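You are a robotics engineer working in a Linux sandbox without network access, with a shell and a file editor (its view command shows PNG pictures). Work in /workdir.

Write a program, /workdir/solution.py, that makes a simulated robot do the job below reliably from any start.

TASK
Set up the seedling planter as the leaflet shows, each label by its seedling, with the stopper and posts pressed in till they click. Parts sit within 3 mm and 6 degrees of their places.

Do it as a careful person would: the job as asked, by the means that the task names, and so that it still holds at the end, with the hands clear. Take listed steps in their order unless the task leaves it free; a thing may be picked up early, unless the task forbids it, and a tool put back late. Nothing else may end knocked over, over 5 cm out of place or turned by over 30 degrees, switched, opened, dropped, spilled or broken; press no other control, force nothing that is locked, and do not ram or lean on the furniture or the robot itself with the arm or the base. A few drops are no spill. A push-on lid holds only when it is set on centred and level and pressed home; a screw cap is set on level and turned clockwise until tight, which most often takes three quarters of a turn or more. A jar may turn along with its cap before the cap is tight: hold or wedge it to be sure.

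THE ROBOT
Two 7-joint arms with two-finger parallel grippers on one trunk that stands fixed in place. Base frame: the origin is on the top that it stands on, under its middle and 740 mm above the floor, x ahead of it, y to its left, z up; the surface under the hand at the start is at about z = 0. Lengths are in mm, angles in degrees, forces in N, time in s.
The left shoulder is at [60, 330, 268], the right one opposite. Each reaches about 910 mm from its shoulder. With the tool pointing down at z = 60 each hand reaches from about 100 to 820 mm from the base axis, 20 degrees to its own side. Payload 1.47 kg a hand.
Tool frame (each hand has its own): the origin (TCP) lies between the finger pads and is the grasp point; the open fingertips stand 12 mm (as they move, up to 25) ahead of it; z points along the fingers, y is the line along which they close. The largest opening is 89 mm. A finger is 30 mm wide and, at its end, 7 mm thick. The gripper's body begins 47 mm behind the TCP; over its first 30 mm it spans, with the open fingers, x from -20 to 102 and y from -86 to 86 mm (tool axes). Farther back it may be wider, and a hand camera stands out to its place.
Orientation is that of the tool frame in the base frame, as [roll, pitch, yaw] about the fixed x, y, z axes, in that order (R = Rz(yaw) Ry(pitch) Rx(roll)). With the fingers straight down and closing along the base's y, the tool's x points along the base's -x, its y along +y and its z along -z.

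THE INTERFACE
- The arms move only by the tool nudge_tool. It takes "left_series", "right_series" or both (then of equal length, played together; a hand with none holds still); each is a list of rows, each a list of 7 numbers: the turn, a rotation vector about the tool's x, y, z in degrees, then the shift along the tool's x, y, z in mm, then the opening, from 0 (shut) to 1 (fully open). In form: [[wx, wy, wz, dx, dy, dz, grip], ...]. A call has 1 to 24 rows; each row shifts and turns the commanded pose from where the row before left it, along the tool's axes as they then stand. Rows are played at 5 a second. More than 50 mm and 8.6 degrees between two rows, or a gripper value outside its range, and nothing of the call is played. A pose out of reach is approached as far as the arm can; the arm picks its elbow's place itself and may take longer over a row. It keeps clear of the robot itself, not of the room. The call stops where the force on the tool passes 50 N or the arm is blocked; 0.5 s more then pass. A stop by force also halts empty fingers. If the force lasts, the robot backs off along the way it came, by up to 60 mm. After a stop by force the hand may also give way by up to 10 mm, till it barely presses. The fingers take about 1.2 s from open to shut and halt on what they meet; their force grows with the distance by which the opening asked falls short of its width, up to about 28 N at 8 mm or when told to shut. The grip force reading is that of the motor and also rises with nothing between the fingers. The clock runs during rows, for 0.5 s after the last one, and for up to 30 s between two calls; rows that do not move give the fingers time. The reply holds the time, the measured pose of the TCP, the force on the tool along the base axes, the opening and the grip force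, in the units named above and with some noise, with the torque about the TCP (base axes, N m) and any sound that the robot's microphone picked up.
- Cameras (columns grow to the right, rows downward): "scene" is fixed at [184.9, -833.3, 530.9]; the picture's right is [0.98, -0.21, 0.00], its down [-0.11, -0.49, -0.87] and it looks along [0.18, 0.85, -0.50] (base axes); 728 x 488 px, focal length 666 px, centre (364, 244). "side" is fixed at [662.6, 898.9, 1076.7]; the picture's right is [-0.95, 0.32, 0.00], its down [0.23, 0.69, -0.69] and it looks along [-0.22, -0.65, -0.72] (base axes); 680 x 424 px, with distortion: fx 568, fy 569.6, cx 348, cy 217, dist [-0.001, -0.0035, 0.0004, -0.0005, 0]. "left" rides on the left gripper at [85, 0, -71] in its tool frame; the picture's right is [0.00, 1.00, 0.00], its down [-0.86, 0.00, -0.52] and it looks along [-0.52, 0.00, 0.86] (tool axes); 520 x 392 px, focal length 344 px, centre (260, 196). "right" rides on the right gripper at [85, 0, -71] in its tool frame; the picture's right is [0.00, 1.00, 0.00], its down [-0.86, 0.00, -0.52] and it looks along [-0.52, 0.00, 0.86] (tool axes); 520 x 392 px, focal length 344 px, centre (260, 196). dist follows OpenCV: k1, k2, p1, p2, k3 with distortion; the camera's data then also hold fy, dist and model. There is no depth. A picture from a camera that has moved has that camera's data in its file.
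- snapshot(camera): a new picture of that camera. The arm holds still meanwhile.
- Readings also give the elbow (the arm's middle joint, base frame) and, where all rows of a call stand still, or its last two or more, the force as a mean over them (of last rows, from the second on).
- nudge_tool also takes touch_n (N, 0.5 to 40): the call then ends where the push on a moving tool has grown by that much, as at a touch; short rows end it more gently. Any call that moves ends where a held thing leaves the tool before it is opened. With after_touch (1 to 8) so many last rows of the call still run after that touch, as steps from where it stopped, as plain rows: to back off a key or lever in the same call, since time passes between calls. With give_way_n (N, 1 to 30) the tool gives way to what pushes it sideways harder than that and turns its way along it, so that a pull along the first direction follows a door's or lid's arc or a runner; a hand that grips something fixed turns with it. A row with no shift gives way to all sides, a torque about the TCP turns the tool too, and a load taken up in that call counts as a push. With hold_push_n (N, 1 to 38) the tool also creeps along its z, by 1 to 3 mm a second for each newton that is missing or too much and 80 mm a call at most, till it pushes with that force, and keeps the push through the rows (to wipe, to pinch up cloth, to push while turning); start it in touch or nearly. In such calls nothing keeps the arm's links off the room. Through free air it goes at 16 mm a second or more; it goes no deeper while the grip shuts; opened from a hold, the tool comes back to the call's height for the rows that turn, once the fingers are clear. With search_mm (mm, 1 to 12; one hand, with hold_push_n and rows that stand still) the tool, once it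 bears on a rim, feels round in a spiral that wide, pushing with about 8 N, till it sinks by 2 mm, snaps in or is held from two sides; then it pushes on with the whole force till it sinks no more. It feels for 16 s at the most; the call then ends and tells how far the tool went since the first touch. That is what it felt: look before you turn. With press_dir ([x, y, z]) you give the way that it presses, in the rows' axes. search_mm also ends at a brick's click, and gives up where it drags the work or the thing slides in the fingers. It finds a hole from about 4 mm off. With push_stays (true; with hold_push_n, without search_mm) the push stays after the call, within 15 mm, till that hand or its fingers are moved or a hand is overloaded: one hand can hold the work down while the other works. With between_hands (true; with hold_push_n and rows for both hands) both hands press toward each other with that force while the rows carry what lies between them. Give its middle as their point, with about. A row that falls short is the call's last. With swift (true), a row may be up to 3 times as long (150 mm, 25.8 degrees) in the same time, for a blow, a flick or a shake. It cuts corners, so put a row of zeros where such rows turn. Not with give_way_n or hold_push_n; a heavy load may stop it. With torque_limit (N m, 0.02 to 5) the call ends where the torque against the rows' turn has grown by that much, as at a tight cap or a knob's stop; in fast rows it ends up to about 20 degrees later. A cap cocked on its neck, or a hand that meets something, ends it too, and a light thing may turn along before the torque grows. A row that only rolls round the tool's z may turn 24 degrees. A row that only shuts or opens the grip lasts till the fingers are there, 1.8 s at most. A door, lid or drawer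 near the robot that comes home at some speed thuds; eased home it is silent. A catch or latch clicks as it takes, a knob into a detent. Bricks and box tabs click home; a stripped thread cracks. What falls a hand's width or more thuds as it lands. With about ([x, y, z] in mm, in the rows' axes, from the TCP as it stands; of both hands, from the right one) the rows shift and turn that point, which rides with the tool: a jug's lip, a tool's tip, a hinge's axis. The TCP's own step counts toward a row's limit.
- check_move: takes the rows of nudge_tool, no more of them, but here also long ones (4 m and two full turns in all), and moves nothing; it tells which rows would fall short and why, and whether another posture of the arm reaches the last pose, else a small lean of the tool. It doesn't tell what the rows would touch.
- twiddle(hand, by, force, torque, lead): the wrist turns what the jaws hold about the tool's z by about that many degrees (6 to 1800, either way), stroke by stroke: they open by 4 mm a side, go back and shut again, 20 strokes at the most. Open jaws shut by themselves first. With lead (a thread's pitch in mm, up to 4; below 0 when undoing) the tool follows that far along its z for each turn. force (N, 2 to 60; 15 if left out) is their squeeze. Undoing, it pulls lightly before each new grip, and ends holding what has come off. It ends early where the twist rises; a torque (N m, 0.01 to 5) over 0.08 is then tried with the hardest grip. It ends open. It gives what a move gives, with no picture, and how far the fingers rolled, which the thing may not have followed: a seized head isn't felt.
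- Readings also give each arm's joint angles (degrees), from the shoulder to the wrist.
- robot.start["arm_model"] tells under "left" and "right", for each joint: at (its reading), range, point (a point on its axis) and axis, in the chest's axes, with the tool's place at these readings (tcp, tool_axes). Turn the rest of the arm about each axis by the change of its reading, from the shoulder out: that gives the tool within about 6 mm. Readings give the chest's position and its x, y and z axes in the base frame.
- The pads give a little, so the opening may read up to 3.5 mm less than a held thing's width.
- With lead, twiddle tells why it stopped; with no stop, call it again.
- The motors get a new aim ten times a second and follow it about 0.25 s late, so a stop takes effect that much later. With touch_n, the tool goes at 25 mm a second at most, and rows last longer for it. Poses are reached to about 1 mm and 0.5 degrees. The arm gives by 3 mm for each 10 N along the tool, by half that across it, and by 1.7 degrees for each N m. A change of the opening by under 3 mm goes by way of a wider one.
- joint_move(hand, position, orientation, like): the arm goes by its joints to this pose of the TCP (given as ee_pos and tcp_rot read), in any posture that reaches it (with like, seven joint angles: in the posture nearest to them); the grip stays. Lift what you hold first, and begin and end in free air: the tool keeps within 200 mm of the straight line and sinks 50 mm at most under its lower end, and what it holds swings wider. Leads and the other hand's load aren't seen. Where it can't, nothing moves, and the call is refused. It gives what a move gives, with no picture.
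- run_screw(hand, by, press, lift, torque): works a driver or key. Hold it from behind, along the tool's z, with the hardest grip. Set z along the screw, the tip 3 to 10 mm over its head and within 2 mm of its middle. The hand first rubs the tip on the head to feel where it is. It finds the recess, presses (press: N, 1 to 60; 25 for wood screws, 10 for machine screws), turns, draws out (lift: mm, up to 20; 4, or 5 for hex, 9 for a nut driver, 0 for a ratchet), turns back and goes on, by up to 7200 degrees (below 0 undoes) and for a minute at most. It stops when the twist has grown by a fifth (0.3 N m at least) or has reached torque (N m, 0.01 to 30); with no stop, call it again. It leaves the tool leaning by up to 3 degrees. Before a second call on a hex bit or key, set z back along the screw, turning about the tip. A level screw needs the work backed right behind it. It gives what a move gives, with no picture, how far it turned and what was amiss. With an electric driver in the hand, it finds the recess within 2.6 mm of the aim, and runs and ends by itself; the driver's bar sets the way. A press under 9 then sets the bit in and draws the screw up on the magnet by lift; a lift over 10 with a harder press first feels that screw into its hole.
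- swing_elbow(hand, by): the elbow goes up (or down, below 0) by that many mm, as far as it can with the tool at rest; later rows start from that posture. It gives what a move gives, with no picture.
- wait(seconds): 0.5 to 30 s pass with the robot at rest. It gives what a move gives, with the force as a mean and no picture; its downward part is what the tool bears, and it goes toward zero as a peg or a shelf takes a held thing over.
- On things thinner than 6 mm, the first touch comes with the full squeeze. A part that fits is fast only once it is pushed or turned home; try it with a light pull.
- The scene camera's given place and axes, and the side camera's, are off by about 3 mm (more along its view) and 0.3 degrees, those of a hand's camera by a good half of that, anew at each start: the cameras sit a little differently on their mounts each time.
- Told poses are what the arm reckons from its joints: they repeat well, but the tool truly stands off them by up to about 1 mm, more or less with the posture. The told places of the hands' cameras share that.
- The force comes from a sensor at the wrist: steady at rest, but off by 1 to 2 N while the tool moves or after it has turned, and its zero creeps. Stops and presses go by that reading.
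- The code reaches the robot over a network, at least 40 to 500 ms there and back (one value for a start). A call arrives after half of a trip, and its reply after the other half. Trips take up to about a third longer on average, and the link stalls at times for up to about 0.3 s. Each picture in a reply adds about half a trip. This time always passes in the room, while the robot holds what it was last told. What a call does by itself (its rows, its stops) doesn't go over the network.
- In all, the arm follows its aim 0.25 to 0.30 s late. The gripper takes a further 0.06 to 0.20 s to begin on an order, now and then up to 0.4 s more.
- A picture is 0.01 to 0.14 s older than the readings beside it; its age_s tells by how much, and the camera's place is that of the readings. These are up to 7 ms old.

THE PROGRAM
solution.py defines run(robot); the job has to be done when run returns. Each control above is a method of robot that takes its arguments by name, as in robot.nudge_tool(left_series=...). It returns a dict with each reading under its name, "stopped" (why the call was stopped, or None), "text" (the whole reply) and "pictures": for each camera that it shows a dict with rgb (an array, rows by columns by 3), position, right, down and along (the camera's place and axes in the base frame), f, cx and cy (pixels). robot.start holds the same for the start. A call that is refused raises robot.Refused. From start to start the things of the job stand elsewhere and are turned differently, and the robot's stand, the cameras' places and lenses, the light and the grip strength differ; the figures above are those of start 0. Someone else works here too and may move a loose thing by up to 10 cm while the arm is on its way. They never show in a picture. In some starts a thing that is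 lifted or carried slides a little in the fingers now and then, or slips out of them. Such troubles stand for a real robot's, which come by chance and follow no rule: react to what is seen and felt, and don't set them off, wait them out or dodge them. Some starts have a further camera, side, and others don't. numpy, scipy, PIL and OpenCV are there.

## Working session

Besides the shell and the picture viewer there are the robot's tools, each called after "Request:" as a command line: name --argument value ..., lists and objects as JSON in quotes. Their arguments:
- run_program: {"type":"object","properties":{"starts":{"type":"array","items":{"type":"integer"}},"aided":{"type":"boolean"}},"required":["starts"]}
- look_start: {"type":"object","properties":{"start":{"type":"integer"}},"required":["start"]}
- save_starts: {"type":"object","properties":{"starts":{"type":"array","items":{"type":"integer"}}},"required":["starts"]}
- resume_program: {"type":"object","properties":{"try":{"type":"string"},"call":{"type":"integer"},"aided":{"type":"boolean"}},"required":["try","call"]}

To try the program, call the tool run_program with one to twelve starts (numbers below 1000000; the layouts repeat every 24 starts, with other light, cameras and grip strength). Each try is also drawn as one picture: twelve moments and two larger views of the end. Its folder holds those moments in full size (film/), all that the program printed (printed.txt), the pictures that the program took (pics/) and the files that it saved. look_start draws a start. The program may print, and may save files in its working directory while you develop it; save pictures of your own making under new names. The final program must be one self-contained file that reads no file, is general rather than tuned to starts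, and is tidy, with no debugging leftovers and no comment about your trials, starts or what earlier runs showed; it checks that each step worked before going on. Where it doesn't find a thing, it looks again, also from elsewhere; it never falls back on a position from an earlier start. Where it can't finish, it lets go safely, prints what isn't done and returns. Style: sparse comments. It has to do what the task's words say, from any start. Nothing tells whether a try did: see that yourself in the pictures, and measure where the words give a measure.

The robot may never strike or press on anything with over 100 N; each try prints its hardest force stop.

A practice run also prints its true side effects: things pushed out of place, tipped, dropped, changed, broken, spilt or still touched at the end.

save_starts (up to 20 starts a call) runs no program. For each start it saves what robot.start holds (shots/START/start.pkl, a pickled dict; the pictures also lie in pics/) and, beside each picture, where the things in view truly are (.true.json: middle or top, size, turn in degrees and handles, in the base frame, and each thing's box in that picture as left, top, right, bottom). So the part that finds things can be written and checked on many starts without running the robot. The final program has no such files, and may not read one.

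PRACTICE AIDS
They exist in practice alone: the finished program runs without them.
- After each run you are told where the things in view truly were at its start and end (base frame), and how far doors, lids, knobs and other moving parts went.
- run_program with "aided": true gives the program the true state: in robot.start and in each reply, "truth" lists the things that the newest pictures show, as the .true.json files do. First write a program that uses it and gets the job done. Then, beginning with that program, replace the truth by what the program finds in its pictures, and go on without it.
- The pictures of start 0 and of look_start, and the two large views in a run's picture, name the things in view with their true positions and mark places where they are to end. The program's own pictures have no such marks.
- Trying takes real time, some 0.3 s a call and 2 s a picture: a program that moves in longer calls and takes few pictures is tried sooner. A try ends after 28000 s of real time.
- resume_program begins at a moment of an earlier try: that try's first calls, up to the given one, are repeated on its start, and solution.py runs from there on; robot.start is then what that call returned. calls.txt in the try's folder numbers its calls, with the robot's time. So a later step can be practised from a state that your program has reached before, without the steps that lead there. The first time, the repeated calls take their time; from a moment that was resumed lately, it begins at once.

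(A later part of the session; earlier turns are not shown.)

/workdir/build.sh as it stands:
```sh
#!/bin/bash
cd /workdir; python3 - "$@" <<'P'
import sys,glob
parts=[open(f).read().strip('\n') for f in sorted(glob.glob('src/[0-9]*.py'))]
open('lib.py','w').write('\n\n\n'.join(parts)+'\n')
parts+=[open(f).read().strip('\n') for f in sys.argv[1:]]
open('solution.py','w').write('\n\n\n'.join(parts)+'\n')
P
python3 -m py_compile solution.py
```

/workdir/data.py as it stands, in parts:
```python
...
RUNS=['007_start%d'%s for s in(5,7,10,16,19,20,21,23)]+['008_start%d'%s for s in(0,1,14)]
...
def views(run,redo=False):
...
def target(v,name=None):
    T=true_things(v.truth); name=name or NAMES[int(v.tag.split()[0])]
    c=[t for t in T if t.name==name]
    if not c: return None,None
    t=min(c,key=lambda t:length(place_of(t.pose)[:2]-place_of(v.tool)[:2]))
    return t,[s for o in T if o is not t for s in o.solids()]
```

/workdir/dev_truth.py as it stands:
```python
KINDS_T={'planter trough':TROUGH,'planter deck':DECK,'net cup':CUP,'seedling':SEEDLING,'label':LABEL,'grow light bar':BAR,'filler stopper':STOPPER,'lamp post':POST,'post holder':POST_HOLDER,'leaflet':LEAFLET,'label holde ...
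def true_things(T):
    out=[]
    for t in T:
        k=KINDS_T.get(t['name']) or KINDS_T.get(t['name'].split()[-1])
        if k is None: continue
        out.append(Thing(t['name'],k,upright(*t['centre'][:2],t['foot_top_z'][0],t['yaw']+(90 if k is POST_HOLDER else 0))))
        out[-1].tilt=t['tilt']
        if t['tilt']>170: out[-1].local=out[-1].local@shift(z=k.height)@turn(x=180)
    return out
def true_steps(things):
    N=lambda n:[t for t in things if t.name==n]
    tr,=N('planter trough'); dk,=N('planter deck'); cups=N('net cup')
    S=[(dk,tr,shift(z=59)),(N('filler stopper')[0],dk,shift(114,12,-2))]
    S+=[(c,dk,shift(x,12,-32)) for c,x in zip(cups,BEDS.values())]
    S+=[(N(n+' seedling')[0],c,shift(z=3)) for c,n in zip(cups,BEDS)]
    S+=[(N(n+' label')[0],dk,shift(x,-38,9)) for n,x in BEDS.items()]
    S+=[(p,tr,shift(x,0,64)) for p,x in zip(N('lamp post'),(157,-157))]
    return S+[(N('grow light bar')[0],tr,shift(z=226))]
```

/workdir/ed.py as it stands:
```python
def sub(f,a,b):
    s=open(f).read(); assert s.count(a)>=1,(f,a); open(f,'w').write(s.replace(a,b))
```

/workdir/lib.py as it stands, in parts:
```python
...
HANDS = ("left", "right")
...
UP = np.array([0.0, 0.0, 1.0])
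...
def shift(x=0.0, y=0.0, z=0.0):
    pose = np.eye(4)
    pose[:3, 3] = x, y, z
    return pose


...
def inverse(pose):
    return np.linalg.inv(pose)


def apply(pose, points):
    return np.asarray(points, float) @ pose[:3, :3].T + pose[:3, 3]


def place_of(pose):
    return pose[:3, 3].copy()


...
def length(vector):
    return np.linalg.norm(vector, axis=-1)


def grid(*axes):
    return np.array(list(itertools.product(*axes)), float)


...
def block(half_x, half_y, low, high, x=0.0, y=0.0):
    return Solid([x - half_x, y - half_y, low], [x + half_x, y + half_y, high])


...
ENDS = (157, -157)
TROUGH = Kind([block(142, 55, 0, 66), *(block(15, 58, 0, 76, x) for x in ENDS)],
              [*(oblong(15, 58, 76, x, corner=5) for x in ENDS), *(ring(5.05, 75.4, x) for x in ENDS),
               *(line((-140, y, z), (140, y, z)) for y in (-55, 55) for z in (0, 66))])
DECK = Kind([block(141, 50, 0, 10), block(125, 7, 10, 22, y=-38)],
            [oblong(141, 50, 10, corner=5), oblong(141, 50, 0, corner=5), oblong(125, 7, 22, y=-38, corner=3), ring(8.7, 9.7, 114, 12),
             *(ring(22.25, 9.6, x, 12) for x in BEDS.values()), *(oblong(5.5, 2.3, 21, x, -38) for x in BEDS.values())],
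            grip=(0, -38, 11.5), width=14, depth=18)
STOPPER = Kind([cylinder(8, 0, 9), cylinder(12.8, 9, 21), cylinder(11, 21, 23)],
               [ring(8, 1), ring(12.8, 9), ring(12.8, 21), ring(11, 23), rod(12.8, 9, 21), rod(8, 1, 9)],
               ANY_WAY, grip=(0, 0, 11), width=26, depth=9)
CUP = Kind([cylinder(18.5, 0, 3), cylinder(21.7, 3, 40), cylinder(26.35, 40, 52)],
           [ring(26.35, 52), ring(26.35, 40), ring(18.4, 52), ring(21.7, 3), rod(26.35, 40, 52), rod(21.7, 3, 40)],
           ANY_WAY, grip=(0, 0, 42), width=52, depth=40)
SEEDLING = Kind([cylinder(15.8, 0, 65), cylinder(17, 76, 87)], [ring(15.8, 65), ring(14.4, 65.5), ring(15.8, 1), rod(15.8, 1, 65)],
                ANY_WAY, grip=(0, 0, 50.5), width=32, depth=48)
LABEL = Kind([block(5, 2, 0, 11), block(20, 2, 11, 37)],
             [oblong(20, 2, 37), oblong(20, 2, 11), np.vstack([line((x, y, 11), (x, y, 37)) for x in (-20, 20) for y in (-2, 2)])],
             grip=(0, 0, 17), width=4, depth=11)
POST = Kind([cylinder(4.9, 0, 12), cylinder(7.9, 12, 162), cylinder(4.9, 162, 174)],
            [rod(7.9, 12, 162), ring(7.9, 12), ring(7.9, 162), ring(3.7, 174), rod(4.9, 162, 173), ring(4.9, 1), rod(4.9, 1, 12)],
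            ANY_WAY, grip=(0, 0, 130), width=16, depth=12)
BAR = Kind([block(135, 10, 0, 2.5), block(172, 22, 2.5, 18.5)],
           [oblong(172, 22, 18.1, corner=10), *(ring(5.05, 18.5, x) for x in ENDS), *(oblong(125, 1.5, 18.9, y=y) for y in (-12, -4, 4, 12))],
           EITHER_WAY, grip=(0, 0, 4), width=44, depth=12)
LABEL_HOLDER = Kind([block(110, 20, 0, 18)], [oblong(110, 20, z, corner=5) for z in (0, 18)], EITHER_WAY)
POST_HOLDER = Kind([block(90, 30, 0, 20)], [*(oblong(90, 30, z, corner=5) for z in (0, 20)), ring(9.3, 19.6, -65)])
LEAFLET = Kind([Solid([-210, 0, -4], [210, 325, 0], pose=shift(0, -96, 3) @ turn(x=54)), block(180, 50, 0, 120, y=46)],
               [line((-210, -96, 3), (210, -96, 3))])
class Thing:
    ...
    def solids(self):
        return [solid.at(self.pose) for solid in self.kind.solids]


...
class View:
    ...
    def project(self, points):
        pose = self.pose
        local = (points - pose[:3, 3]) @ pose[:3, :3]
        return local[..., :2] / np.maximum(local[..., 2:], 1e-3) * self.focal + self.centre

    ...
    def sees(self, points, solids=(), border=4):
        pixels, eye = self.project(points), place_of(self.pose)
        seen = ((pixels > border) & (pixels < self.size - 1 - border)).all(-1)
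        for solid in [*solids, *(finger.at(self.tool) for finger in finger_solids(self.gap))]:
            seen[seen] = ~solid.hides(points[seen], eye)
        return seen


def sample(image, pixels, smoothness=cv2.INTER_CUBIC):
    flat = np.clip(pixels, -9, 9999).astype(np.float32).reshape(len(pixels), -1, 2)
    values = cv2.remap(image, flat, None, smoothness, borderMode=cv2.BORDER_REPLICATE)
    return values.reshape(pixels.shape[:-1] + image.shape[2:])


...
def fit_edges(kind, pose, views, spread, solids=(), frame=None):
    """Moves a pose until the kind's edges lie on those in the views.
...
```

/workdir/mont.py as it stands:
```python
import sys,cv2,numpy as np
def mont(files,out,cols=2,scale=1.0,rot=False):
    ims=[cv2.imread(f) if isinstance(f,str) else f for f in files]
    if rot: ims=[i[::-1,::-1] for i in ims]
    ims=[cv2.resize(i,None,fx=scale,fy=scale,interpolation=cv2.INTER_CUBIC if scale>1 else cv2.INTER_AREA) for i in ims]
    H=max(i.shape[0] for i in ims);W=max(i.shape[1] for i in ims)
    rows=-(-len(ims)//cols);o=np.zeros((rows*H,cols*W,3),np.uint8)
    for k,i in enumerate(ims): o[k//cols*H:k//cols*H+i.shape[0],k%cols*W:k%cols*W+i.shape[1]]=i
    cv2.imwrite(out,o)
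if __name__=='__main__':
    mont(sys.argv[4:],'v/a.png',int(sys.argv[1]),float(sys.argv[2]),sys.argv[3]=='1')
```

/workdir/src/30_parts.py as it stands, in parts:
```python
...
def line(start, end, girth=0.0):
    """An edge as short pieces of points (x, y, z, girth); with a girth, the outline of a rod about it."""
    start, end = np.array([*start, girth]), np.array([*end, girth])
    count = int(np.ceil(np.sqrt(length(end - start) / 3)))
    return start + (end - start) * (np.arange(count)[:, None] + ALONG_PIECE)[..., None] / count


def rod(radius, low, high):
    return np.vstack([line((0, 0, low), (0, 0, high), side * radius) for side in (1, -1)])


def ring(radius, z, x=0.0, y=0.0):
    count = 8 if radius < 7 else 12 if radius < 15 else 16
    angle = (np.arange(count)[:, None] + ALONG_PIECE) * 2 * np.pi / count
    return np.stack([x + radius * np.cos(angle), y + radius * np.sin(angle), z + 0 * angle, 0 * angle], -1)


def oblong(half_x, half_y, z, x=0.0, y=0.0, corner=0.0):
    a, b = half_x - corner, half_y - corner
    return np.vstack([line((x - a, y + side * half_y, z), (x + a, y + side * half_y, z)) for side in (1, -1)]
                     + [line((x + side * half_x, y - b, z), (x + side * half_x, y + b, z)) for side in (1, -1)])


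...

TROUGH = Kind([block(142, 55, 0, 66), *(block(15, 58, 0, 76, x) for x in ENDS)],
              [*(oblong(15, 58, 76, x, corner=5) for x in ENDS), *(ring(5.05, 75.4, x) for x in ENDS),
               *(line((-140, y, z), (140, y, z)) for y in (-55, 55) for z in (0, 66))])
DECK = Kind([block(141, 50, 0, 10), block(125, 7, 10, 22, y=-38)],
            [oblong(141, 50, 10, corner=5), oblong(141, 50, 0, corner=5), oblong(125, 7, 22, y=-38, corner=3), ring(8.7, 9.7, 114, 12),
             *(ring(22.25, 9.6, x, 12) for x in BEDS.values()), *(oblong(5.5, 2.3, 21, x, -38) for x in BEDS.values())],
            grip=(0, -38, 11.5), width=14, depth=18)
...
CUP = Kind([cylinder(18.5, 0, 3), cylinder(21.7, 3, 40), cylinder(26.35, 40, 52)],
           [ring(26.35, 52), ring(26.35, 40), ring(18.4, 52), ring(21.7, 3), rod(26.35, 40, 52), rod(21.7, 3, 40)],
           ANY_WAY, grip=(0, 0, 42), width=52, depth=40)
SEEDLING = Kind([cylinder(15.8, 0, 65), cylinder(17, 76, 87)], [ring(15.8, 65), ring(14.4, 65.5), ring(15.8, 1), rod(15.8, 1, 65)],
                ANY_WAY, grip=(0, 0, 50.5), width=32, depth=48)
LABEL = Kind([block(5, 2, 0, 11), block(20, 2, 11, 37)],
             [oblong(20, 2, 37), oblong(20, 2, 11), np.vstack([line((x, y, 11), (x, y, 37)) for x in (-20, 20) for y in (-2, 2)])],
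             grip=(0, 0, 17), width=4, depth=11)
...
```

```bash
cd /workdir && python3 - <<'E'
from ed import sub
f='src/30_parts.py'
sub(f,'*(line((-140, y, z), (140, y, z)) for y in (-55, 55) for z in (0, 66))','*(line((-140, y, z), (140, y, z)) for y, z in ((-55, 0.8), (55, 0.8), (-56, 65), (56, 65)))')
sub(f,'block(142, 55, 0, 66)','block(142, 55, 0, 65)')
sub(f,'oblong(141, 50, 0, corner=5)','oblong(140.5, 49.5, 0.5, corner=5)'); sub(f,'oblong(141, 50, 10,','oblong(141, 50, 9.9,')
sub(f,'oblong(5.5, 2.3, 21, x','oblong(5.15, 2.1, 21.7, x'); sub(f,'ring(22.25, 9.6','ring(22.25, 9.5'); sub(f,'ring(8.7, 9.7','ring(8.7, 9.5')
sub(f,'ring(26.35, 52), ring(26.35, 40)','ring(26.3, 52), ring(26.35, 40.2)'); sub(f,'ring(15.8, 1), rod(15.8, 1, 65)','ring(15.7, 0.8), rod(15.9, 1, 65)')
sub(f,'oblong(20, 2, 37), oblong(20, 2, 11)','oblong(19.9, 2, 36.7), oblong(19.8, 2, 11)'); sub(f,'for x in (-20, 20)','for x in (-19.8, 19.8)')
E
./build.sh; cat > t_acc.py <<'E'
from data import *
for run in('008_start0','008_start14'):
    V={v.tag:v for v in views(run)}
    for k in range(14):
        o=[]
        for tag in('hover','low'):
            v=V[f'{k} {tag}']; t,sol=target(v); p,q,n=fit_edges(t.kind,shift(3,-3)@t.pose,[v],[5,5,.3,.1,.1,0 if t.kind.round else 2],sol); o.append(p)
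        s=f'{k} {v.hand[0]} dh{(place_of(o[0])-place_of(o[1]))} {q:.2f}'
        held=inverse(v.tool)@p; held[1,3]-=apply(held,t.kind.grip)[1]
        for tag in('lifted','over','near'):
            v=V[f'{k} {tag}']; p,q,n=fit_edges(t.kind,v.tool@held,[v],[2,.7,2,.5,2,0 if t.kind.round else .5],(),v.tool@shift(z=18))
            h=inverse(v.tool)@p; s+=f' | {apply(h,np.array(t.kind.grip)*[1,1,0]).round(1)} {np.degrees(h[:2,2]).round(1)} {q:.2f}/{n}'
        print(' '.join(s.split()),'z0 %.1f'%apply(held,np.array(t.kind.grip)*[1,1,0])[2])
E
python3 t_acc.py
```

```text
0 l dh[-0.04 -0.19 -0.08] 0.84 | [-0.3 -0.1 35.9] [-0. 0.1] 0.89/48 | [-0.4 -0.1 35.8] [-0. 0.1] 0.98/53 | [-0.4 -0.1 35.8] [-0. 0.1] 0.98/53 z0 35.8
1 l dh[0.2 0.04 0.06] 0.85 | [ 8.2 -0.1 39.6] [-15.3 -0. ] 0.87/26 | [ 9. 0.3 39.2] [-16.3 -0.2] 0.67/20 | [ 8.6 0.1 39.1] [-15.4 -0.2] 0.81/25 z0 40.0
2 r dh[-0.13 0.11 -0.14] 0.88 | [ 0.9 -0.1 64.9] [-0.4 -0. ] 0.77/36 | [ 1. -0.1 64.8] [-0.4 0.1] 0.79/37 | [ 1.2 -0.1 64.8] [-0.5 0.1] 0.79/37 z0 64.7
3 l dh[ 0.04 -0.03 0.05] 0.87 | [-2.2 -0.3 66.1] [0.1 0.4] 0.86/43 | [-1.8 -0.3 65.9] [-0.1 0.4] 0.80/40 | [-1.4 -0.4 65.7] [-0.4 0.5] 0.82/41 z0 65.3
4 r dh[ 0.26 -0.15 -0.01] 0.84 | [ 1.6 0. 64.6] [-0.4 -0.1] 0.81/38 | [ 1.6 0. 64.6] [-0.4 -0.1] 0.85/40 | [ 1.9 0. 64.5] [-0.6 -0.1] 0.83/39 z0 64.4
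5 l dh[ 0.13 -0.73 -0.12] 0.73 | [-1.7 -0.1 79. ] [1.1 0.1] 0.90/26 | [-1.7 -0.1 79.4] [0.8 0.1] 0.90/26 | [-1.6 -0.1 79.6] [0.7 0.1] 0.83/24 z0 77.7
6 r dh[-0.3 -0.15 0.12] 0.67 | [ 0.1 -0. 78.4] [ 1. -0.] 0.97/28 | [ 0.1 0. 78.7] [ 0.9 -0.1] 0.97/28 | [ 0.2 -0. 78.5] [ 0.9 -0.1] 0.97/28 z0 78.0
7 l dh[ 0.06 -0.45 -0.18] 0.73 | [-0.8 -0.6 78. ] [0.9 0.6] 0.86/24 | [-0.6 -0.7 78.6] [0.4 0.6] 0.89/25 | [-0.4 -0.6 78.4] [0.3 0.6] 0.86/24 z0 77.3
8 r dh[ 0.39 -0.53 -0.07] 0.95 | [-1.9 0.3 43.1] [-0.7 -0.1] 0.89/17 | [-1.9 0.4 43.1] [-0.5 -0.1] 1.00/19 | [-1.6 0.1 42.9] [-0.7 0.1] 1.00/18 z0 44.1
9 r dh[ 0.46 -0.34 -0.06] 0.93 | [-2. 0.2 44.2] [0.7 0. ] 0.90/19 | [-1.7 0.2 44. ] [-0.1 -0. ] 0.95/18 | [-1.7 0.2 44. ] [0.6 0. ] 0.95/21 z0 43.7
10 r dh[ 0.19 -0.54 -0.06] 0.96 | [-2.2 0.2 43.9] [1.2 0. ] 0.95/18 | [-1.8 0.1 43.9] [0. 0.1] 0.95/18 | [-0.1 0.1 43. ] [-0.8 0.2] 0.94/17 z0 43.7
11 l dh[-0.47 0.07 -0. ] 0.78 | [ -1.3 0.7 155.6] [-0.1 -0.3] 0.85/35 | [ -1.5 0.5 155.8] [-0.1 -0.2] 0.64/28 | [ -1. 0.4 155.7] [-0.2 -0.2] 0.70/31 z0 155.1
12 l dh[ 0.29 -0.08 -0.02] 0.79 | [ -2.1 -0.1 155.2] [0. 0.] 0.82/31 | [ -2.1 -0.1 155.2] [0. 0.1] 0.89/34 | [ -1.7 -0. 155.1] [-0.1 0. ] 0.84/32 z0 154.6
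13 r dh[-0.06 2.83 -0.18] 0.95 | [-3.8 -0.1 27.3] [0.5 0.1] 0.97/37 | [-3.8 -0.1 27.4] [0.4 0.1] 1.00/38 | [-3.8 -0.1 27.4] [0.5 0.1] 1.00/38 z0 27.7
0 l dh[-0.47 0.02 0.35] 0.87 | [-0.6 -3. 40.3] [1.2 9.5] 0.46/25 | [-0.6 -3.1 40.6] [2.1 9.6] 0.42/22 | [-0.4 -3.1 40.2] [1.1 9.5] 0.37/20 z0 38.7
1 l dh[ 0.17 -0.46 -0.09] 0.56 | [ 0.4 1.4 13.4] [0.1 0. ] 0.77/20 | [ 0.6 1.3 13.3] [-0.6 0. ] 0.91/21 | [ 0.6 1.3 13.5] [-0.9 0.1] 0.87/20 z0 14.2
2 l dh[0. 0.2 0.01] 0.90 | [-0.4 -0.1 64.1] [-0.1 0. ] 0.82/42 | [-0.5 -0.1 64.2] [-0.1 -0.1] 0.84/43 | [-0.2 -0.1 64.1] [-0.3 0. ] 0.82/42 z0 63.9
3 r dh[ 0.16 -0.09 0.02] 0.90 | [-1.2 0.2 65.7] [ 0.3 -0.4] 0.78/40 | [-1.3 0.2 65.9] [ 0.2 -0.4] 0.82/42 | [-0.6 0.1 65.6] [-0.2 -0.3] 0.76/39 z0 65.4
4 r dh[ 0.32 -0.24 -0.2 ] 0.91 | [14.2 -0.5 67.3] [-15. 0.5] 0.77/37 | [14.1 -0.5 67.3] [-15. 0.5] 0.90/43 | [14.6 -0.5 67. ] [-15.1 0.5] 0.88/42 z0 67.1
5 r dh[ 0.22 -0.76 -0.16] 0.84 | [-1. 0.3 78.4] [ 1. -0.4] 0.97/29 | [-1.1 0.3 79. ] [ 0.9 -0.4] 0.90/27 | [-1. 0.3 78.9] [ 0.9 -0.4] 0.87/26 z0 77.8
6 r dh[ 0.5 -0.56 -0.16] 0.77 | [-0.5 -0.3 78.3] [0.9 0.1] 0.90/26 | [-0.3 -0.3 78.1] [0.9 0.2] 0.83/24 | [-0.3 -0.2 78.1] [0.8 0.1] 0.72/21 z0 77.6
7 r dh[ 0.18 -0.37 0.08] 0.95 | [-1.4 -0.1 78.4] [0.9 0. ] 0.93/28 | [-1.3 -0.2 78.9] [0.5 0.1] 0.90/27 | [-1.1 -0.1 78.6] [ 0.5 -0. ] 0.83/25 z0 78.1
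8 r dh[ 0.12 -0.61 -0.02] 0.89 | [-1.6 0. 44.5] [ 0.9 -0. ] 0.94/16 | [-0.5 -0. 43.9] [-1.2 -0.1] 1.00/17 | [-0.1 -0.1 43.7] [-1.3 0. ] 0.94/16 z0 43.7
9 r dh[ 0.02 -0.22 -0.02] 0.89 | [-0.3 -0.2 44.5] [-0.5 -0.1] 1.00/16 | [ 0.9 -0.2 43.9] [-2.5 -0.1] 0.81/13 | [ 0.2 -0.2 44.3] [-1.4 -0.1] 0.81/13 z0 44.3
10 r dh[ 0.19 -0. -0.1 ] 0.87 | [-0.8 -0.1 44.8] [ 1.2 -0.2] 0.75/12 | [-0.3 -0.1 44.4] [ 0.6 -0.3] 0.81/13 | [-0.5 -0. 44.8] [ 0.3 -0.3] 0.81/13 z0 44.1
11 l dh[-0.15 -0.23 -0.01] 0.79 | [ -1. 0.2 154.9] [-0.2 -0.2] 0.80/32 | [ -1.2 0.2 155.4] [-0.3 -0.2] 0.78/31 | [ -1. 0. 155.5] [-0.4 -0.1] 0.88/35 z0 155.2
12 l dh[-0.68 0.16 -0.11] 0.90 | [ 0.1 -0.8 154.4] [0.2 0.3] 0.80/32 | [ 0.1 -0.7 154.9] [-0.4 0.3] 0.80/32 | [ 0.3 -0.5 155.1] [-0.5 0.2] 0.76/32 z0 154.5
13 l dh[ 0.11 3.96 -0.05] 0.98 | [ 2.4 1.9 30.3] [ -0. -10.1] 0.98/46 | [ 2.4 1.9 30.3] [ -0. -10.1] 0.98/46 | [ 2.5 1.9 30.3] [ -0.1 -10.1] 0.96/45 z0 30.9
```

```bash
cd /workdir && cat > t_col.py <<'E'
from data import *
import sys
acc=collections.defaultdict(list); rng=np.random.default_rng(0)
def white(v):
    p=v.rgb[::4,::4].reshape(-1,3); p=p[(p.min(1)>.6*p.max(1))&(p.max(1)>55)]; return np.median(p,0)
for run in RUNS:
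  VS=views(run); W={}
  for h in HANDS:
    w=np.array([white(v) for v in VS if v.hand==h and v.tag=='survey']); W[h]=np.median(w/w[:,1:2],0); print(W[h],w[:,1].min().round(),w[:,1].max().round(),end='; ')
  for v in VS:
    if v.tag.split()[-1] not in('survey','hover','done'): continue
    T=true_things(v.truth); f=np.log(cv2.GaussianBlur(v.rgb,(0,0),.8)/(W[v.hand]*white(v)[1])+.04); f=np.dstack([f[...,0]-f[...,1],f[...,1]-f[...,2],f.max(2)])
    sol=[s for o in T for s in o.solids()]; e=place_of(v.pose)
    def add(n,P):
        P=np.array(P); ok=v.sees(P+1.5*(e-P)/length(e-P)[:,None],sol)&(length(P-e)<700)
        if ok.any(): acc[n].append(sample(f,v.project(P[ok])))
    add('table',np.c_[rng.uniform(130,600,200),rng.uniform(-350,350,200),np.zeros(200)])
    for t in T:
        k=t.kind; l=apply(inverse(t.pose),e); d=l*[1,1,0]/length(l[:2]); side=length(l[:2])/length(l)>.3; A=lambda n,P:add(n,apply(t.pose,P))
        if k is TROUGH: A('wood',grid(ENDS,(-40,-20,20,40),[76])); A('clay',grid((-100,-80,80,100),(-55,55),[30])) if abs(l[1])>200 else 0; A('clayin',grid((-80,0,80),(-30,0,30),[65])) if v.tag=='survey' else 0; A('plate',grid((-50,-25,0,25,50),[-55],[31])) if l[1]<-200 else 0
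        if k is DECK: A('deck',grid((-130,-60,15,90,130),(-20,10,42),[10]))
        if k is BAR: A('bar',grid((-140,140),(-12,0,12),[18.5]))
        if k is CUP: A('cup',ring(22.5,52)[:,3,:3])
        if k is STOPPER: A('stopper',[[0,0,23],d*12.8+UP*15])
        if k is SEEDLING and side: A(t.name,[d*16+UP*z for z in(15,30,45)])
        if k is LABEL and abs(l[1])/length(l)>.3: A(t.name,grid((-10,0,10),(-2,2),(18,31)))
        if k is LABEL_HOLDER: A('wood2',grid((-40,40),(-10,10),[18]))
        if k is POST_HOLDER: A('wood3',grid((-35,35,80),(-20,20),[20]))
        if k is POST and side: A('post',[d*8+UP*z for z in(50,90,130)])
        if k is LEAFLET: A('leaflet',apply(k.solids[0].pose,grid((-180,-40,190),(25,60,300),[4])))
print()
for n,a in sorted(acc.items()):
    a=np.vstack(a); print(n.ljust(16),len(a),*[np.percentile(a[:,i],[2,15,50,85,98]) for i in range(3)])
E
python3 t_col.py
```

```text
[1.1  1.   0.88] 117.0 144.0; [1.08 1.   0.89] 129.0 149.0; [1.07 1.   0.9 ] 111.0 133.0; [1.07 1.   0.89] 117.0 126.0; [1.02 1.   0.9 ] 119.0 141.0; [1.07 1.   0.9 ] 152.0 171.0; [1.09 1.   0.85] 102.0 121.0; [1.07 1.   0.87] 121.0 158.0; [1.05 1.   0.91] 147.0 167.0; [1.07 1.   0.89] 123.0 148.0; [1.07 1.   0.93] 115.0 133.0; [1.07 1.   0.91] 132.0 168.0; [1.11 1.   0.86] 133.0 168.0; [1.08 1.   0.86] 115.0 141.0; [1.11 1.   0.86] 130.0 148.0; [1.13 1.   0.85] 112.0 132.0; [1.1 1.  0.9] 129.0 148.0; [1.1  1.   0.89] 120.0 145.0; [1.05 1.   0.92] 112.0 124.0; [1.05 1.   0.89] 116.0 138.0; [1.08 1.   0.86] 115.0 137.0; [1.08 1.   0.85] 114.0 131.0; 
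bar              436 [-0.08 -0.07 -0.06 -0.04 -0.03] [-0.11 -0.1  -0.09 -0.08 -0.07] [0.36 0.45 0.53 0.59 0.65]
basil label      159 [-0.43 -0.31 -0.23 -0.14 -0.06] [0.19 0.29 0.43 0.57 0.67] [-0.82 -0.46 -0.24 -0.06  0.08]
basil seedling   185 [-0.47 -0.44 -0.41 -0.39 -0.34] [0.4  0.45 0.5  0.56 0.62] [-1.15 -0.88 -0.54 -0.33 -0.21]
clay             94 [0.44 0.48 0.53 0.56 0.59] [0.27 0.31 0.34 0.37 0.41] [-0.46 -0.38 -0.29 -0.01  0.16]
clayin           611 [0.37 0.43 0.53 0.74 0.9 ] [0.13 0.19 0.28 0.39 0.49] [-1.15 -0.51 -0.02  0.15  0.24]
cup              3057 [-0.08 -0.06 -0.05 -0.04 -0.01] [-0.11 -0.1  -0.08 -0.05  0.  ] [-1.09 -0.76 -0.5  -0.24 -0.08]
deck             1227 [-0.07 -0.07 -0.06 -0.04 -0.04] [-0.1  -0.1  -0.08 -0.07 -0.05] [0.29 0.39 0.49 0.57 0.64]
leaflet          79 [-0.06 -0.05 -0.04  0.19  0.24] [-0.09 -0.06 -0.03  0.28  0.35] [-0.4  -0.22  0.3   0.46  0.51]
plate            46 [-0.06 -0.06 -0.05 -0.03 -0.01] [-0.06 -0.04 -0.01  0.01  0.04] [-0.24 -0.13  0.07  0.35  0.48]
post             260 [-0.03 -0.01  0.02  0.07  0.12] [-0.05 -0.02  0.02  0.09  0.17] [-0.39 -0.29 -0.19 -0.03  0.09]
radish label     244 [0.24 0.27 0.31 0.37 0.43] [-0.15 -0.12 -0.1  -0.04  0.03] [-0.53 -0.18  0.13  0.25  0.33]
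radish seedling  169 [0.25 0.29 0.33 0.37 0.42] [-0.16 -0.14 -0.13 -0.1  -0.06] [-0.53 -0.25 -0.03  0.16  0.26]
squash label     201 [0.07 0.09 0.11 0.16 0.21] [0.65 0.75 0.83 0.92 1.02] [-0.36 -0.02  0.2   0.3   0.38]
squash seedling  197 [0.09 0.11 0.16 0.22 0.33] [0.68 0.72 0.8  0.87 0.92] [-0.73 -0.38 -0.06  0.2   0.3 ]
stopper          127 [-0.48 -0.42 -0.3  -0.18 -0.12] [-0.6  -0.55 -0.47 -0.34 -0.25] [-0.86 -0.63 -0.3   0.25  0.37]
table            10488 [-0.04 -0.01  0.01  0.03  0.17] [-0.07 -0.03  0.    0.03  0.25] [-0.71 -0.22 -0.    0.17  0.39]
wood             626 [0.08 0.09 0.12 0.15 0.17] [0.19 0.22 0.26 0.3  0.33] [0.05 0.15 0.21 0.27 0.35]
wood2            116 [0.1  0.13 0.15 0.18 0.21] [0.21 0.26 0.29 0.33 0.37] [0.01 0.1  0.16 0.21 0.28]
wood3            213 [0.1  0.12 0.15 0.17 0.19] [0.21 0.24 0.27 0.31 0.34] [-0.05  0.01  0.13  0.2   0.24]
```

```bash
cd /workdir && ls && cat build.sh && wc -l src/* && cat src/00_geometry.py src/10_kinematics.py
```

```text
__pycache__
build.sh
cal0.py
data.py
dev_log.py
dev_truth.py
ed.py
exp_meas.py
exp_phys.py
exp_survey.py
explore_base.py
geo.py
lg.py
lib.py
mock.py
mont.py
pics
pl.sh
runs
shots
solution.py
src
start0
sv.py
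t.py
t_acc.py
t_col.py
t_dims.py
t_fit.py
t_plan.py
t_side.py
tab.py
v
#!/bin/bash
cd /workdir; python3 - "$@" <<'P'
import sys,glob
parts=[open(f).read().strip('\n') for f in sorted(glob.glob('src/[0-9]*.py'))]
open('lib.py','w').write('\n\n\n'.join(parts)+'\n')
parts+=[open(f).read().strip('\n') for f in sys.argv[1:]]
open('solution.py','w').write('\n\n\n'.join(parts)+'\n')
P
python3 -m py_compile solution.py
  139 src/00_geometry.py
  111 src/10_kinematics.py
  144 src/20_motion.py
  113 src/30_parts.py
  154 src/40_seeing.py
   66 src/60_planning.py
  727 total
"""Sets up the seedling planter: deck, stopper, net cups, seedlings, labels, posts, light bar."""
import collections
import itertools

import cv2
import numpy as np
from scipy.optimize import least_squares
from scipy.spatial.transform import Rotation

HANDS = ("left", "right")
OTHER = {"left": "right", "right": "left"}
SIDE = {"left": 1, "right": -1}
UP = np.array([0.0, 0.0, 1.0])


class Trouble(Exception):
    """A step did not work."""


# ---------------------------------------------------------------- poses (4 x 4, mm and degrees)

def shift(x=0.0, y=0.0, z=0.0):
    pose = np.eye(4)
    pose[:3, 3] = x, y, z
    return pose


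def turn(x=0.0, y=0.0, z=0.0):
    pose = np.eye(4)
    pose[:3, :3] = cv2.Rodrigues(np.radians([x, y, z]))[0]
    return pose


def nudged(change):
    return shift(*change[:3]) @ turn(*change[3:])


def upright(x, y, z, yaw=0.0):
    return shift(x, y, z) @ turn(z=yaw)


def pointing_down(point, yaw, pitch=0.0):
    return shift(*point) @ turn(z=yaw) @ np.diag([1.0, -1, -1, 1]) @ turn(y=pitch)


def inverse(pose):
    return np.linalg.inv(pose)


def apply(pose, points):
    return np.asarray(points, float) @ pose[:3, :3].T + pose[:3, 3]


def place_of(pose):
    return pose[:3, 3].copy()


def yaw_of(pose):
    return np.degrees(np.arctan2(pose[1, 0], pose[0, 0]))


def tilt_of(pose):
    return np.degrees(np.arccos(np.clip(pose[2, 2], -1, 1)))


def turn_of(pose):
    return Rotation.from_matrix(pose[..., :3, :3]).as_rotvec(degrees=True)


def wrap(angle):
    return (angle + 180) % 360 - 180


def length(vector):
    return np.linalg.norm(vector, axis=-1)


def grid(*axes):
    return np.array(list(itertools.product(*axes)), float)


class Solid:
    """A box whose edges along z are rounded; fully rounded, it is a cylinder."""

    def __init__(self, low, high, rounding=0.0, pose=np.eye(4)):
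        self.low, self.high = np.array(low, float), np.array(high, float)
        self.rounding, self.pose = rounding, pose

    def at(self, pose):
        return Solid(self.low, self.high, self.rounding, pose @ self.pose)

    def distance(self, points):
        local = (points - self.pose[:3, 3]) @ self.pose[:3, :3]
        out = abs(local - (self.low + self.high) / 2) - (self.high - self.low) / 2
        x, y, z = out[..., 0] + self.rounding, out[..., 1] + self.rounding, out[..., 2]
        flat = np.hypot(np.maximum(x, 0), np.maximum(y, 0)) + np.minimum(np.maximum(x, y), 0) - self.rounding
        return np.hypot(np.maximum(flat, 0), np.maximum(z, 0)) + np.minimum(np.maximum(flat, z), 0)

    def hides(self, points, eye, margin=0.0):
        """Which of the points it covers, seen from eye."""
        half = (self.high - self.low) / 2 + margin
        start = (eye - self.pose[:3, 3]) @ self.pose[:3, :3] - (self.low + self.high) / 2
        way = (points - eye) @ self.pose[:3, :3] + 1e-9
        enter, leave = (-start / way - half / abs(way)).max(-1), (-start / way + half / abs(way)).min(-1)
        if self.rounding:
            speed = length(way[..., :2]) ** 2
            middle = -way[..., :2] @ start[:2] / speed
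            span = np.sqrt(np.maximum(middle ** 2 - (start[:2] @ start[:2] - half[0] ** 2) / speed, 0))
            enter, leave = np.maximum(enter, middle - span), np.minimum(leave, middle + span)
        return np.maximum(enter, 0) < np.minimum(leave, 0.999)

    def corners(self):
        r = self.rounding
        inner = grid(*zip(self.low + [r, r, 0], self.high - [r, r, 0]))
        angles = np.radians(np.arange(0, 360, 15 if r else 360))
        rim = r * np.c_[np.cos(angles), np.sin(angles), 0 * angles]
        return apply(self.pose, np.unique((inner[:, None] + rim).reshape(-1, 3), axis=0))

    def points(self, spacing):
        axes = [np.linspace(a, b, int(np.ceil((b - a) / spacing)) + 1) for a, b in zip(self.low, self.high)]
        inner = apply(self.pose, grid(*axes))
        axis = apply(self.pose, grid(*[[c] for c in (self.low + self.high)[:2] / 2], axes[2]))
        return np.vstack([inner[self.distance(inner) < 0.1], axis, self.corners()[::3 if self.rounding else 1]])


def cylinder(radius, low, high, x=0.0, y=0.0):
    return Solid([x - radius, y - radius, low], [x + radius, y + radius, high], radius)


def block(half_x, half_y, low, high, x=0.0, y=0.0):
    return Solid([x - half_x, y - half_y, low], [x + half_x, y + half_y, high])


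def clearance(centres, radii, solids, limit=80.0):
    """The least gap between sets of balls (..., n, 3) and the solids."""
    gap = np.full(centres.shape[:-2], limit)
    for solid in solids:
        gap = np.minimum(gap, (solid.distance(centres) - radii).min(-1))
    return gap
# ---------------------------------------------------------------- the robot's shape

FULL_GAP = 88.7
CAMERA_MOUNT = shift(85, 0, -70.6) @ turn(z=90) @ turn(x=-31.14)
STAND = [cylinder(45, 0, 95), Solid([-75, -28, 85], [58, 28, 130]), cylinder(18, 0, 1000).at(shift(z=100) @ turn(y=-14))]


def fingertip(gap):
    """How far the fingertips stand ahead of the TCP: the fingers swing on links."""
    return np.sqrt(55 ** 2 - (gap / 2 - 8.9) ** 2) - 30


def finger_solids(gap):
    tip, half = fingertip(gap), gap / 2
    one = [Solid([-15, half, tip - 40], [15, half + 7, tip]),
           Solid([-16.5, half, tip - 42], [16.5, half + 12.5, tip - 9]),
           Solid([-16.5, half, tip - 75], [16.5, half + 19, tip - 38])]
    return one + [solid.at(turn(z=180)) for solid in one]


def hand_balls(gap):
    """Balls (x, y, z, radius) in the tool frame that outline the hand and its camera."""
    tip, half = fingertip(gap), gap / 2
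    across = (-15, -7.5, 0, 7.5, 15)
    finger = np.vstack([grid(across, (half, half + 7), [tip], [0]),
                        grid((-16, 0, 16), [half + 12.5], (tip - 10, tip - 25), [0]),
                        grid((-16, 16), [half], (tip - 12, tip - 25, tip - 38), [0]),
                        grid((-8, 8), [half + 10], [tip - 46], [9]),
                        grid((-6, 6), [half + 23], [tip - 59], [8]),
                        grid((-6, 6), [43 + 0.385 * gap], [-42 - 0.1 * gap - 0.0019 * gap ** 2], [9])])
    body = np.vstack([grid((-18, 0, 18), (-39, -20, 0, 20, 39), [-61], [14]),
                      grid([0], (-20, 20), (-90, -125), [39]),
                      grid([-44], (-8, 8), (-93, -108), [17]),
                      [[0, 0, -165, 48], [93, 0, -83, 21], [65, 0, -102, 10], [48, 0, -112, 10]]])
    return np.vstack([finger, finger * [1, -1, 1, 1], body])


class Arm:
    """Kinematics of one arm; all methods work on many postures at once."""

    def __init__(self, model, chest):
        self.rest = np.array(model["at"])
        self.low, self.high = np.array(model["range"]).T
        self.points = apply(chest, model["point"])
        axes = np.array(model["axis"]) @ chest[:3, :3].T
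        self.axes = axes / length(axes)[:, None]
        self.cross = np.array([np.cross(np.eye(3), axis) for axis in self.axes])
        tool = shift(*model["tcp"])
        tool[:3, :3] = Rotation.from_matrix(np.array(model["tool_axes"]).T).as_matrix()
        self.tool = chest @ tool
        self.shoulder = self.points[0]
        x, y, z = self.shoulder
        self.column = [cylinder(66, 0, 12, x, y), cylinder(50, 0, z, x, y), block(25, 25, 0, 50, x - 75, y)]
        upper, elbow, wrist, flange = self.points[[2, 3, 4, 6]]
        knee = wrist + self.axes[4] * ((elbow - wrist) @ self.axes[4])
        heel = flange - 97 * self.tool[:3, 2]
        links = [(1, self.shoulder, 85), (2, (self.shoulder + upper) / 2, 65), (2, upper, 60), (3, elbow, 80)]
        links += [(3, knee + (wrist - knee) * s, 55) for s in (0.2, 0.4, 0.6, 0.8)]
        links += [(4, wrist, 68), (5, heel, 50), (5, (heel + flange) / 2, 45)]
        self.ball_link, self.ball_centre, self.ball_radius = (np.array(column) for column in zip(*links))

    def links(self, joints):
        angle = np.radians(np.asarray(joints) - self.rest)[..., None, None]
        spin = np.eye(3) + np.sin(angle) * self.cross + (1 - np.cos(angle)) * (self.cross @ self.cross)
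        moves = np.zeros(spin.shape[:-2] + (4, 4))
        moves[..., :3, :3] = spin
        moves[..., :3, 3] = self.points - (spin @ self.points[..., None])[..., 0]
        moves[..., 3, 3] = 1
        for i in range(1, 7):
            moves[..., i, :, :] = moves[..., i - 1, :, :] @ moves[..., i, :, :]
        return moves

    def pose(self, joints):
        return self.links(joints)[..., 6, :, :] @ self.tool

    def balls(self, joints):
        moves = self.links(joints)[..., self.ball_link, :, :]
        return (moves[..., :3, :3] @ self.ball_centre[..., None])[..., 0] + moves[..., :3, 3]

    def reach(self, poses, joints, free=np.ones(7), rounds=25):
        """Walks from the given postures to the poses; returns the postures and which arrived."""
        joints = np.array(joints, float)
        for _ in range(rounds):
            moves = self.links(joints)
            now = moves[:, 6] @ self.tool
            twist = np.radians(turn_of(poses[:, :3, :3] @ now[:, :3, :3].transpose(0, 2, 1)))
            error = np.c_[(poses[:, :3, 3] - now[:, :3, 3]) / 300, twist]
            if length(error).max() < 1e-3:
                break
            axes = (moves[..., :3, :3] @ self.axes[..., None])[..., 0]
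            points = (moves[..., :3, :3] @ self.points[..., None])[..., 0] + moves[..., :3, 3]
            slope = np.concatenate([np.cross(axes, now[:, None, :3, 3] - points) / 300, axes], -1) * free[:, None]
            normal = slope.transpose(0, 2, 1) @ slope + 1e-3 * np.eye(6)
            step = np.degrees(slope @ np.linalg.solve(normal, error[..., None]))[..., 0]
            joints += step / np.maximum(1, abs(step).max(1, keepdims=True) / 20)
        return joints, length(error) < 3e-3

    def slack(self, joints):
        return np.minimum(joints - self.low, self.high - joints).min(-1)

    def postures(self, poses, swivels):
        """Elbow-up postures with the third joint at the given angles."""
        offset = poses[:, :2, 3] - 150 * poses[:, :2, 2] - self.shoulder[:2]
        bearing = np.degrees(np.arctan2(offset[:, 1], offset[:, 0]))
        yaw = np.degrees(np.arctan2(poses[:, 0, 1], -poses[:, 1, 1]))
        sense = np.sign(self.axes[0, 2])
        seeds = np.tile([0.0, -10, 0, 110, 0, 70, 0], (len(poses), 1))
        seeds[:, 0], seeds[:, 2], seeds[:, 6] = sense * bearing - swivels, swivels, sense * wrap(bearing - yaw)
        joints, arrived = self.reach(poses, seeds, np.array([1.0, 1, 0, 1, 1, 1, 1]))
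        joints[:, [0, 4, 6]] = wrap(joints[:, [0, 4, 6]])
        return joints, arrived & (self.slack(joints) > 4)
```

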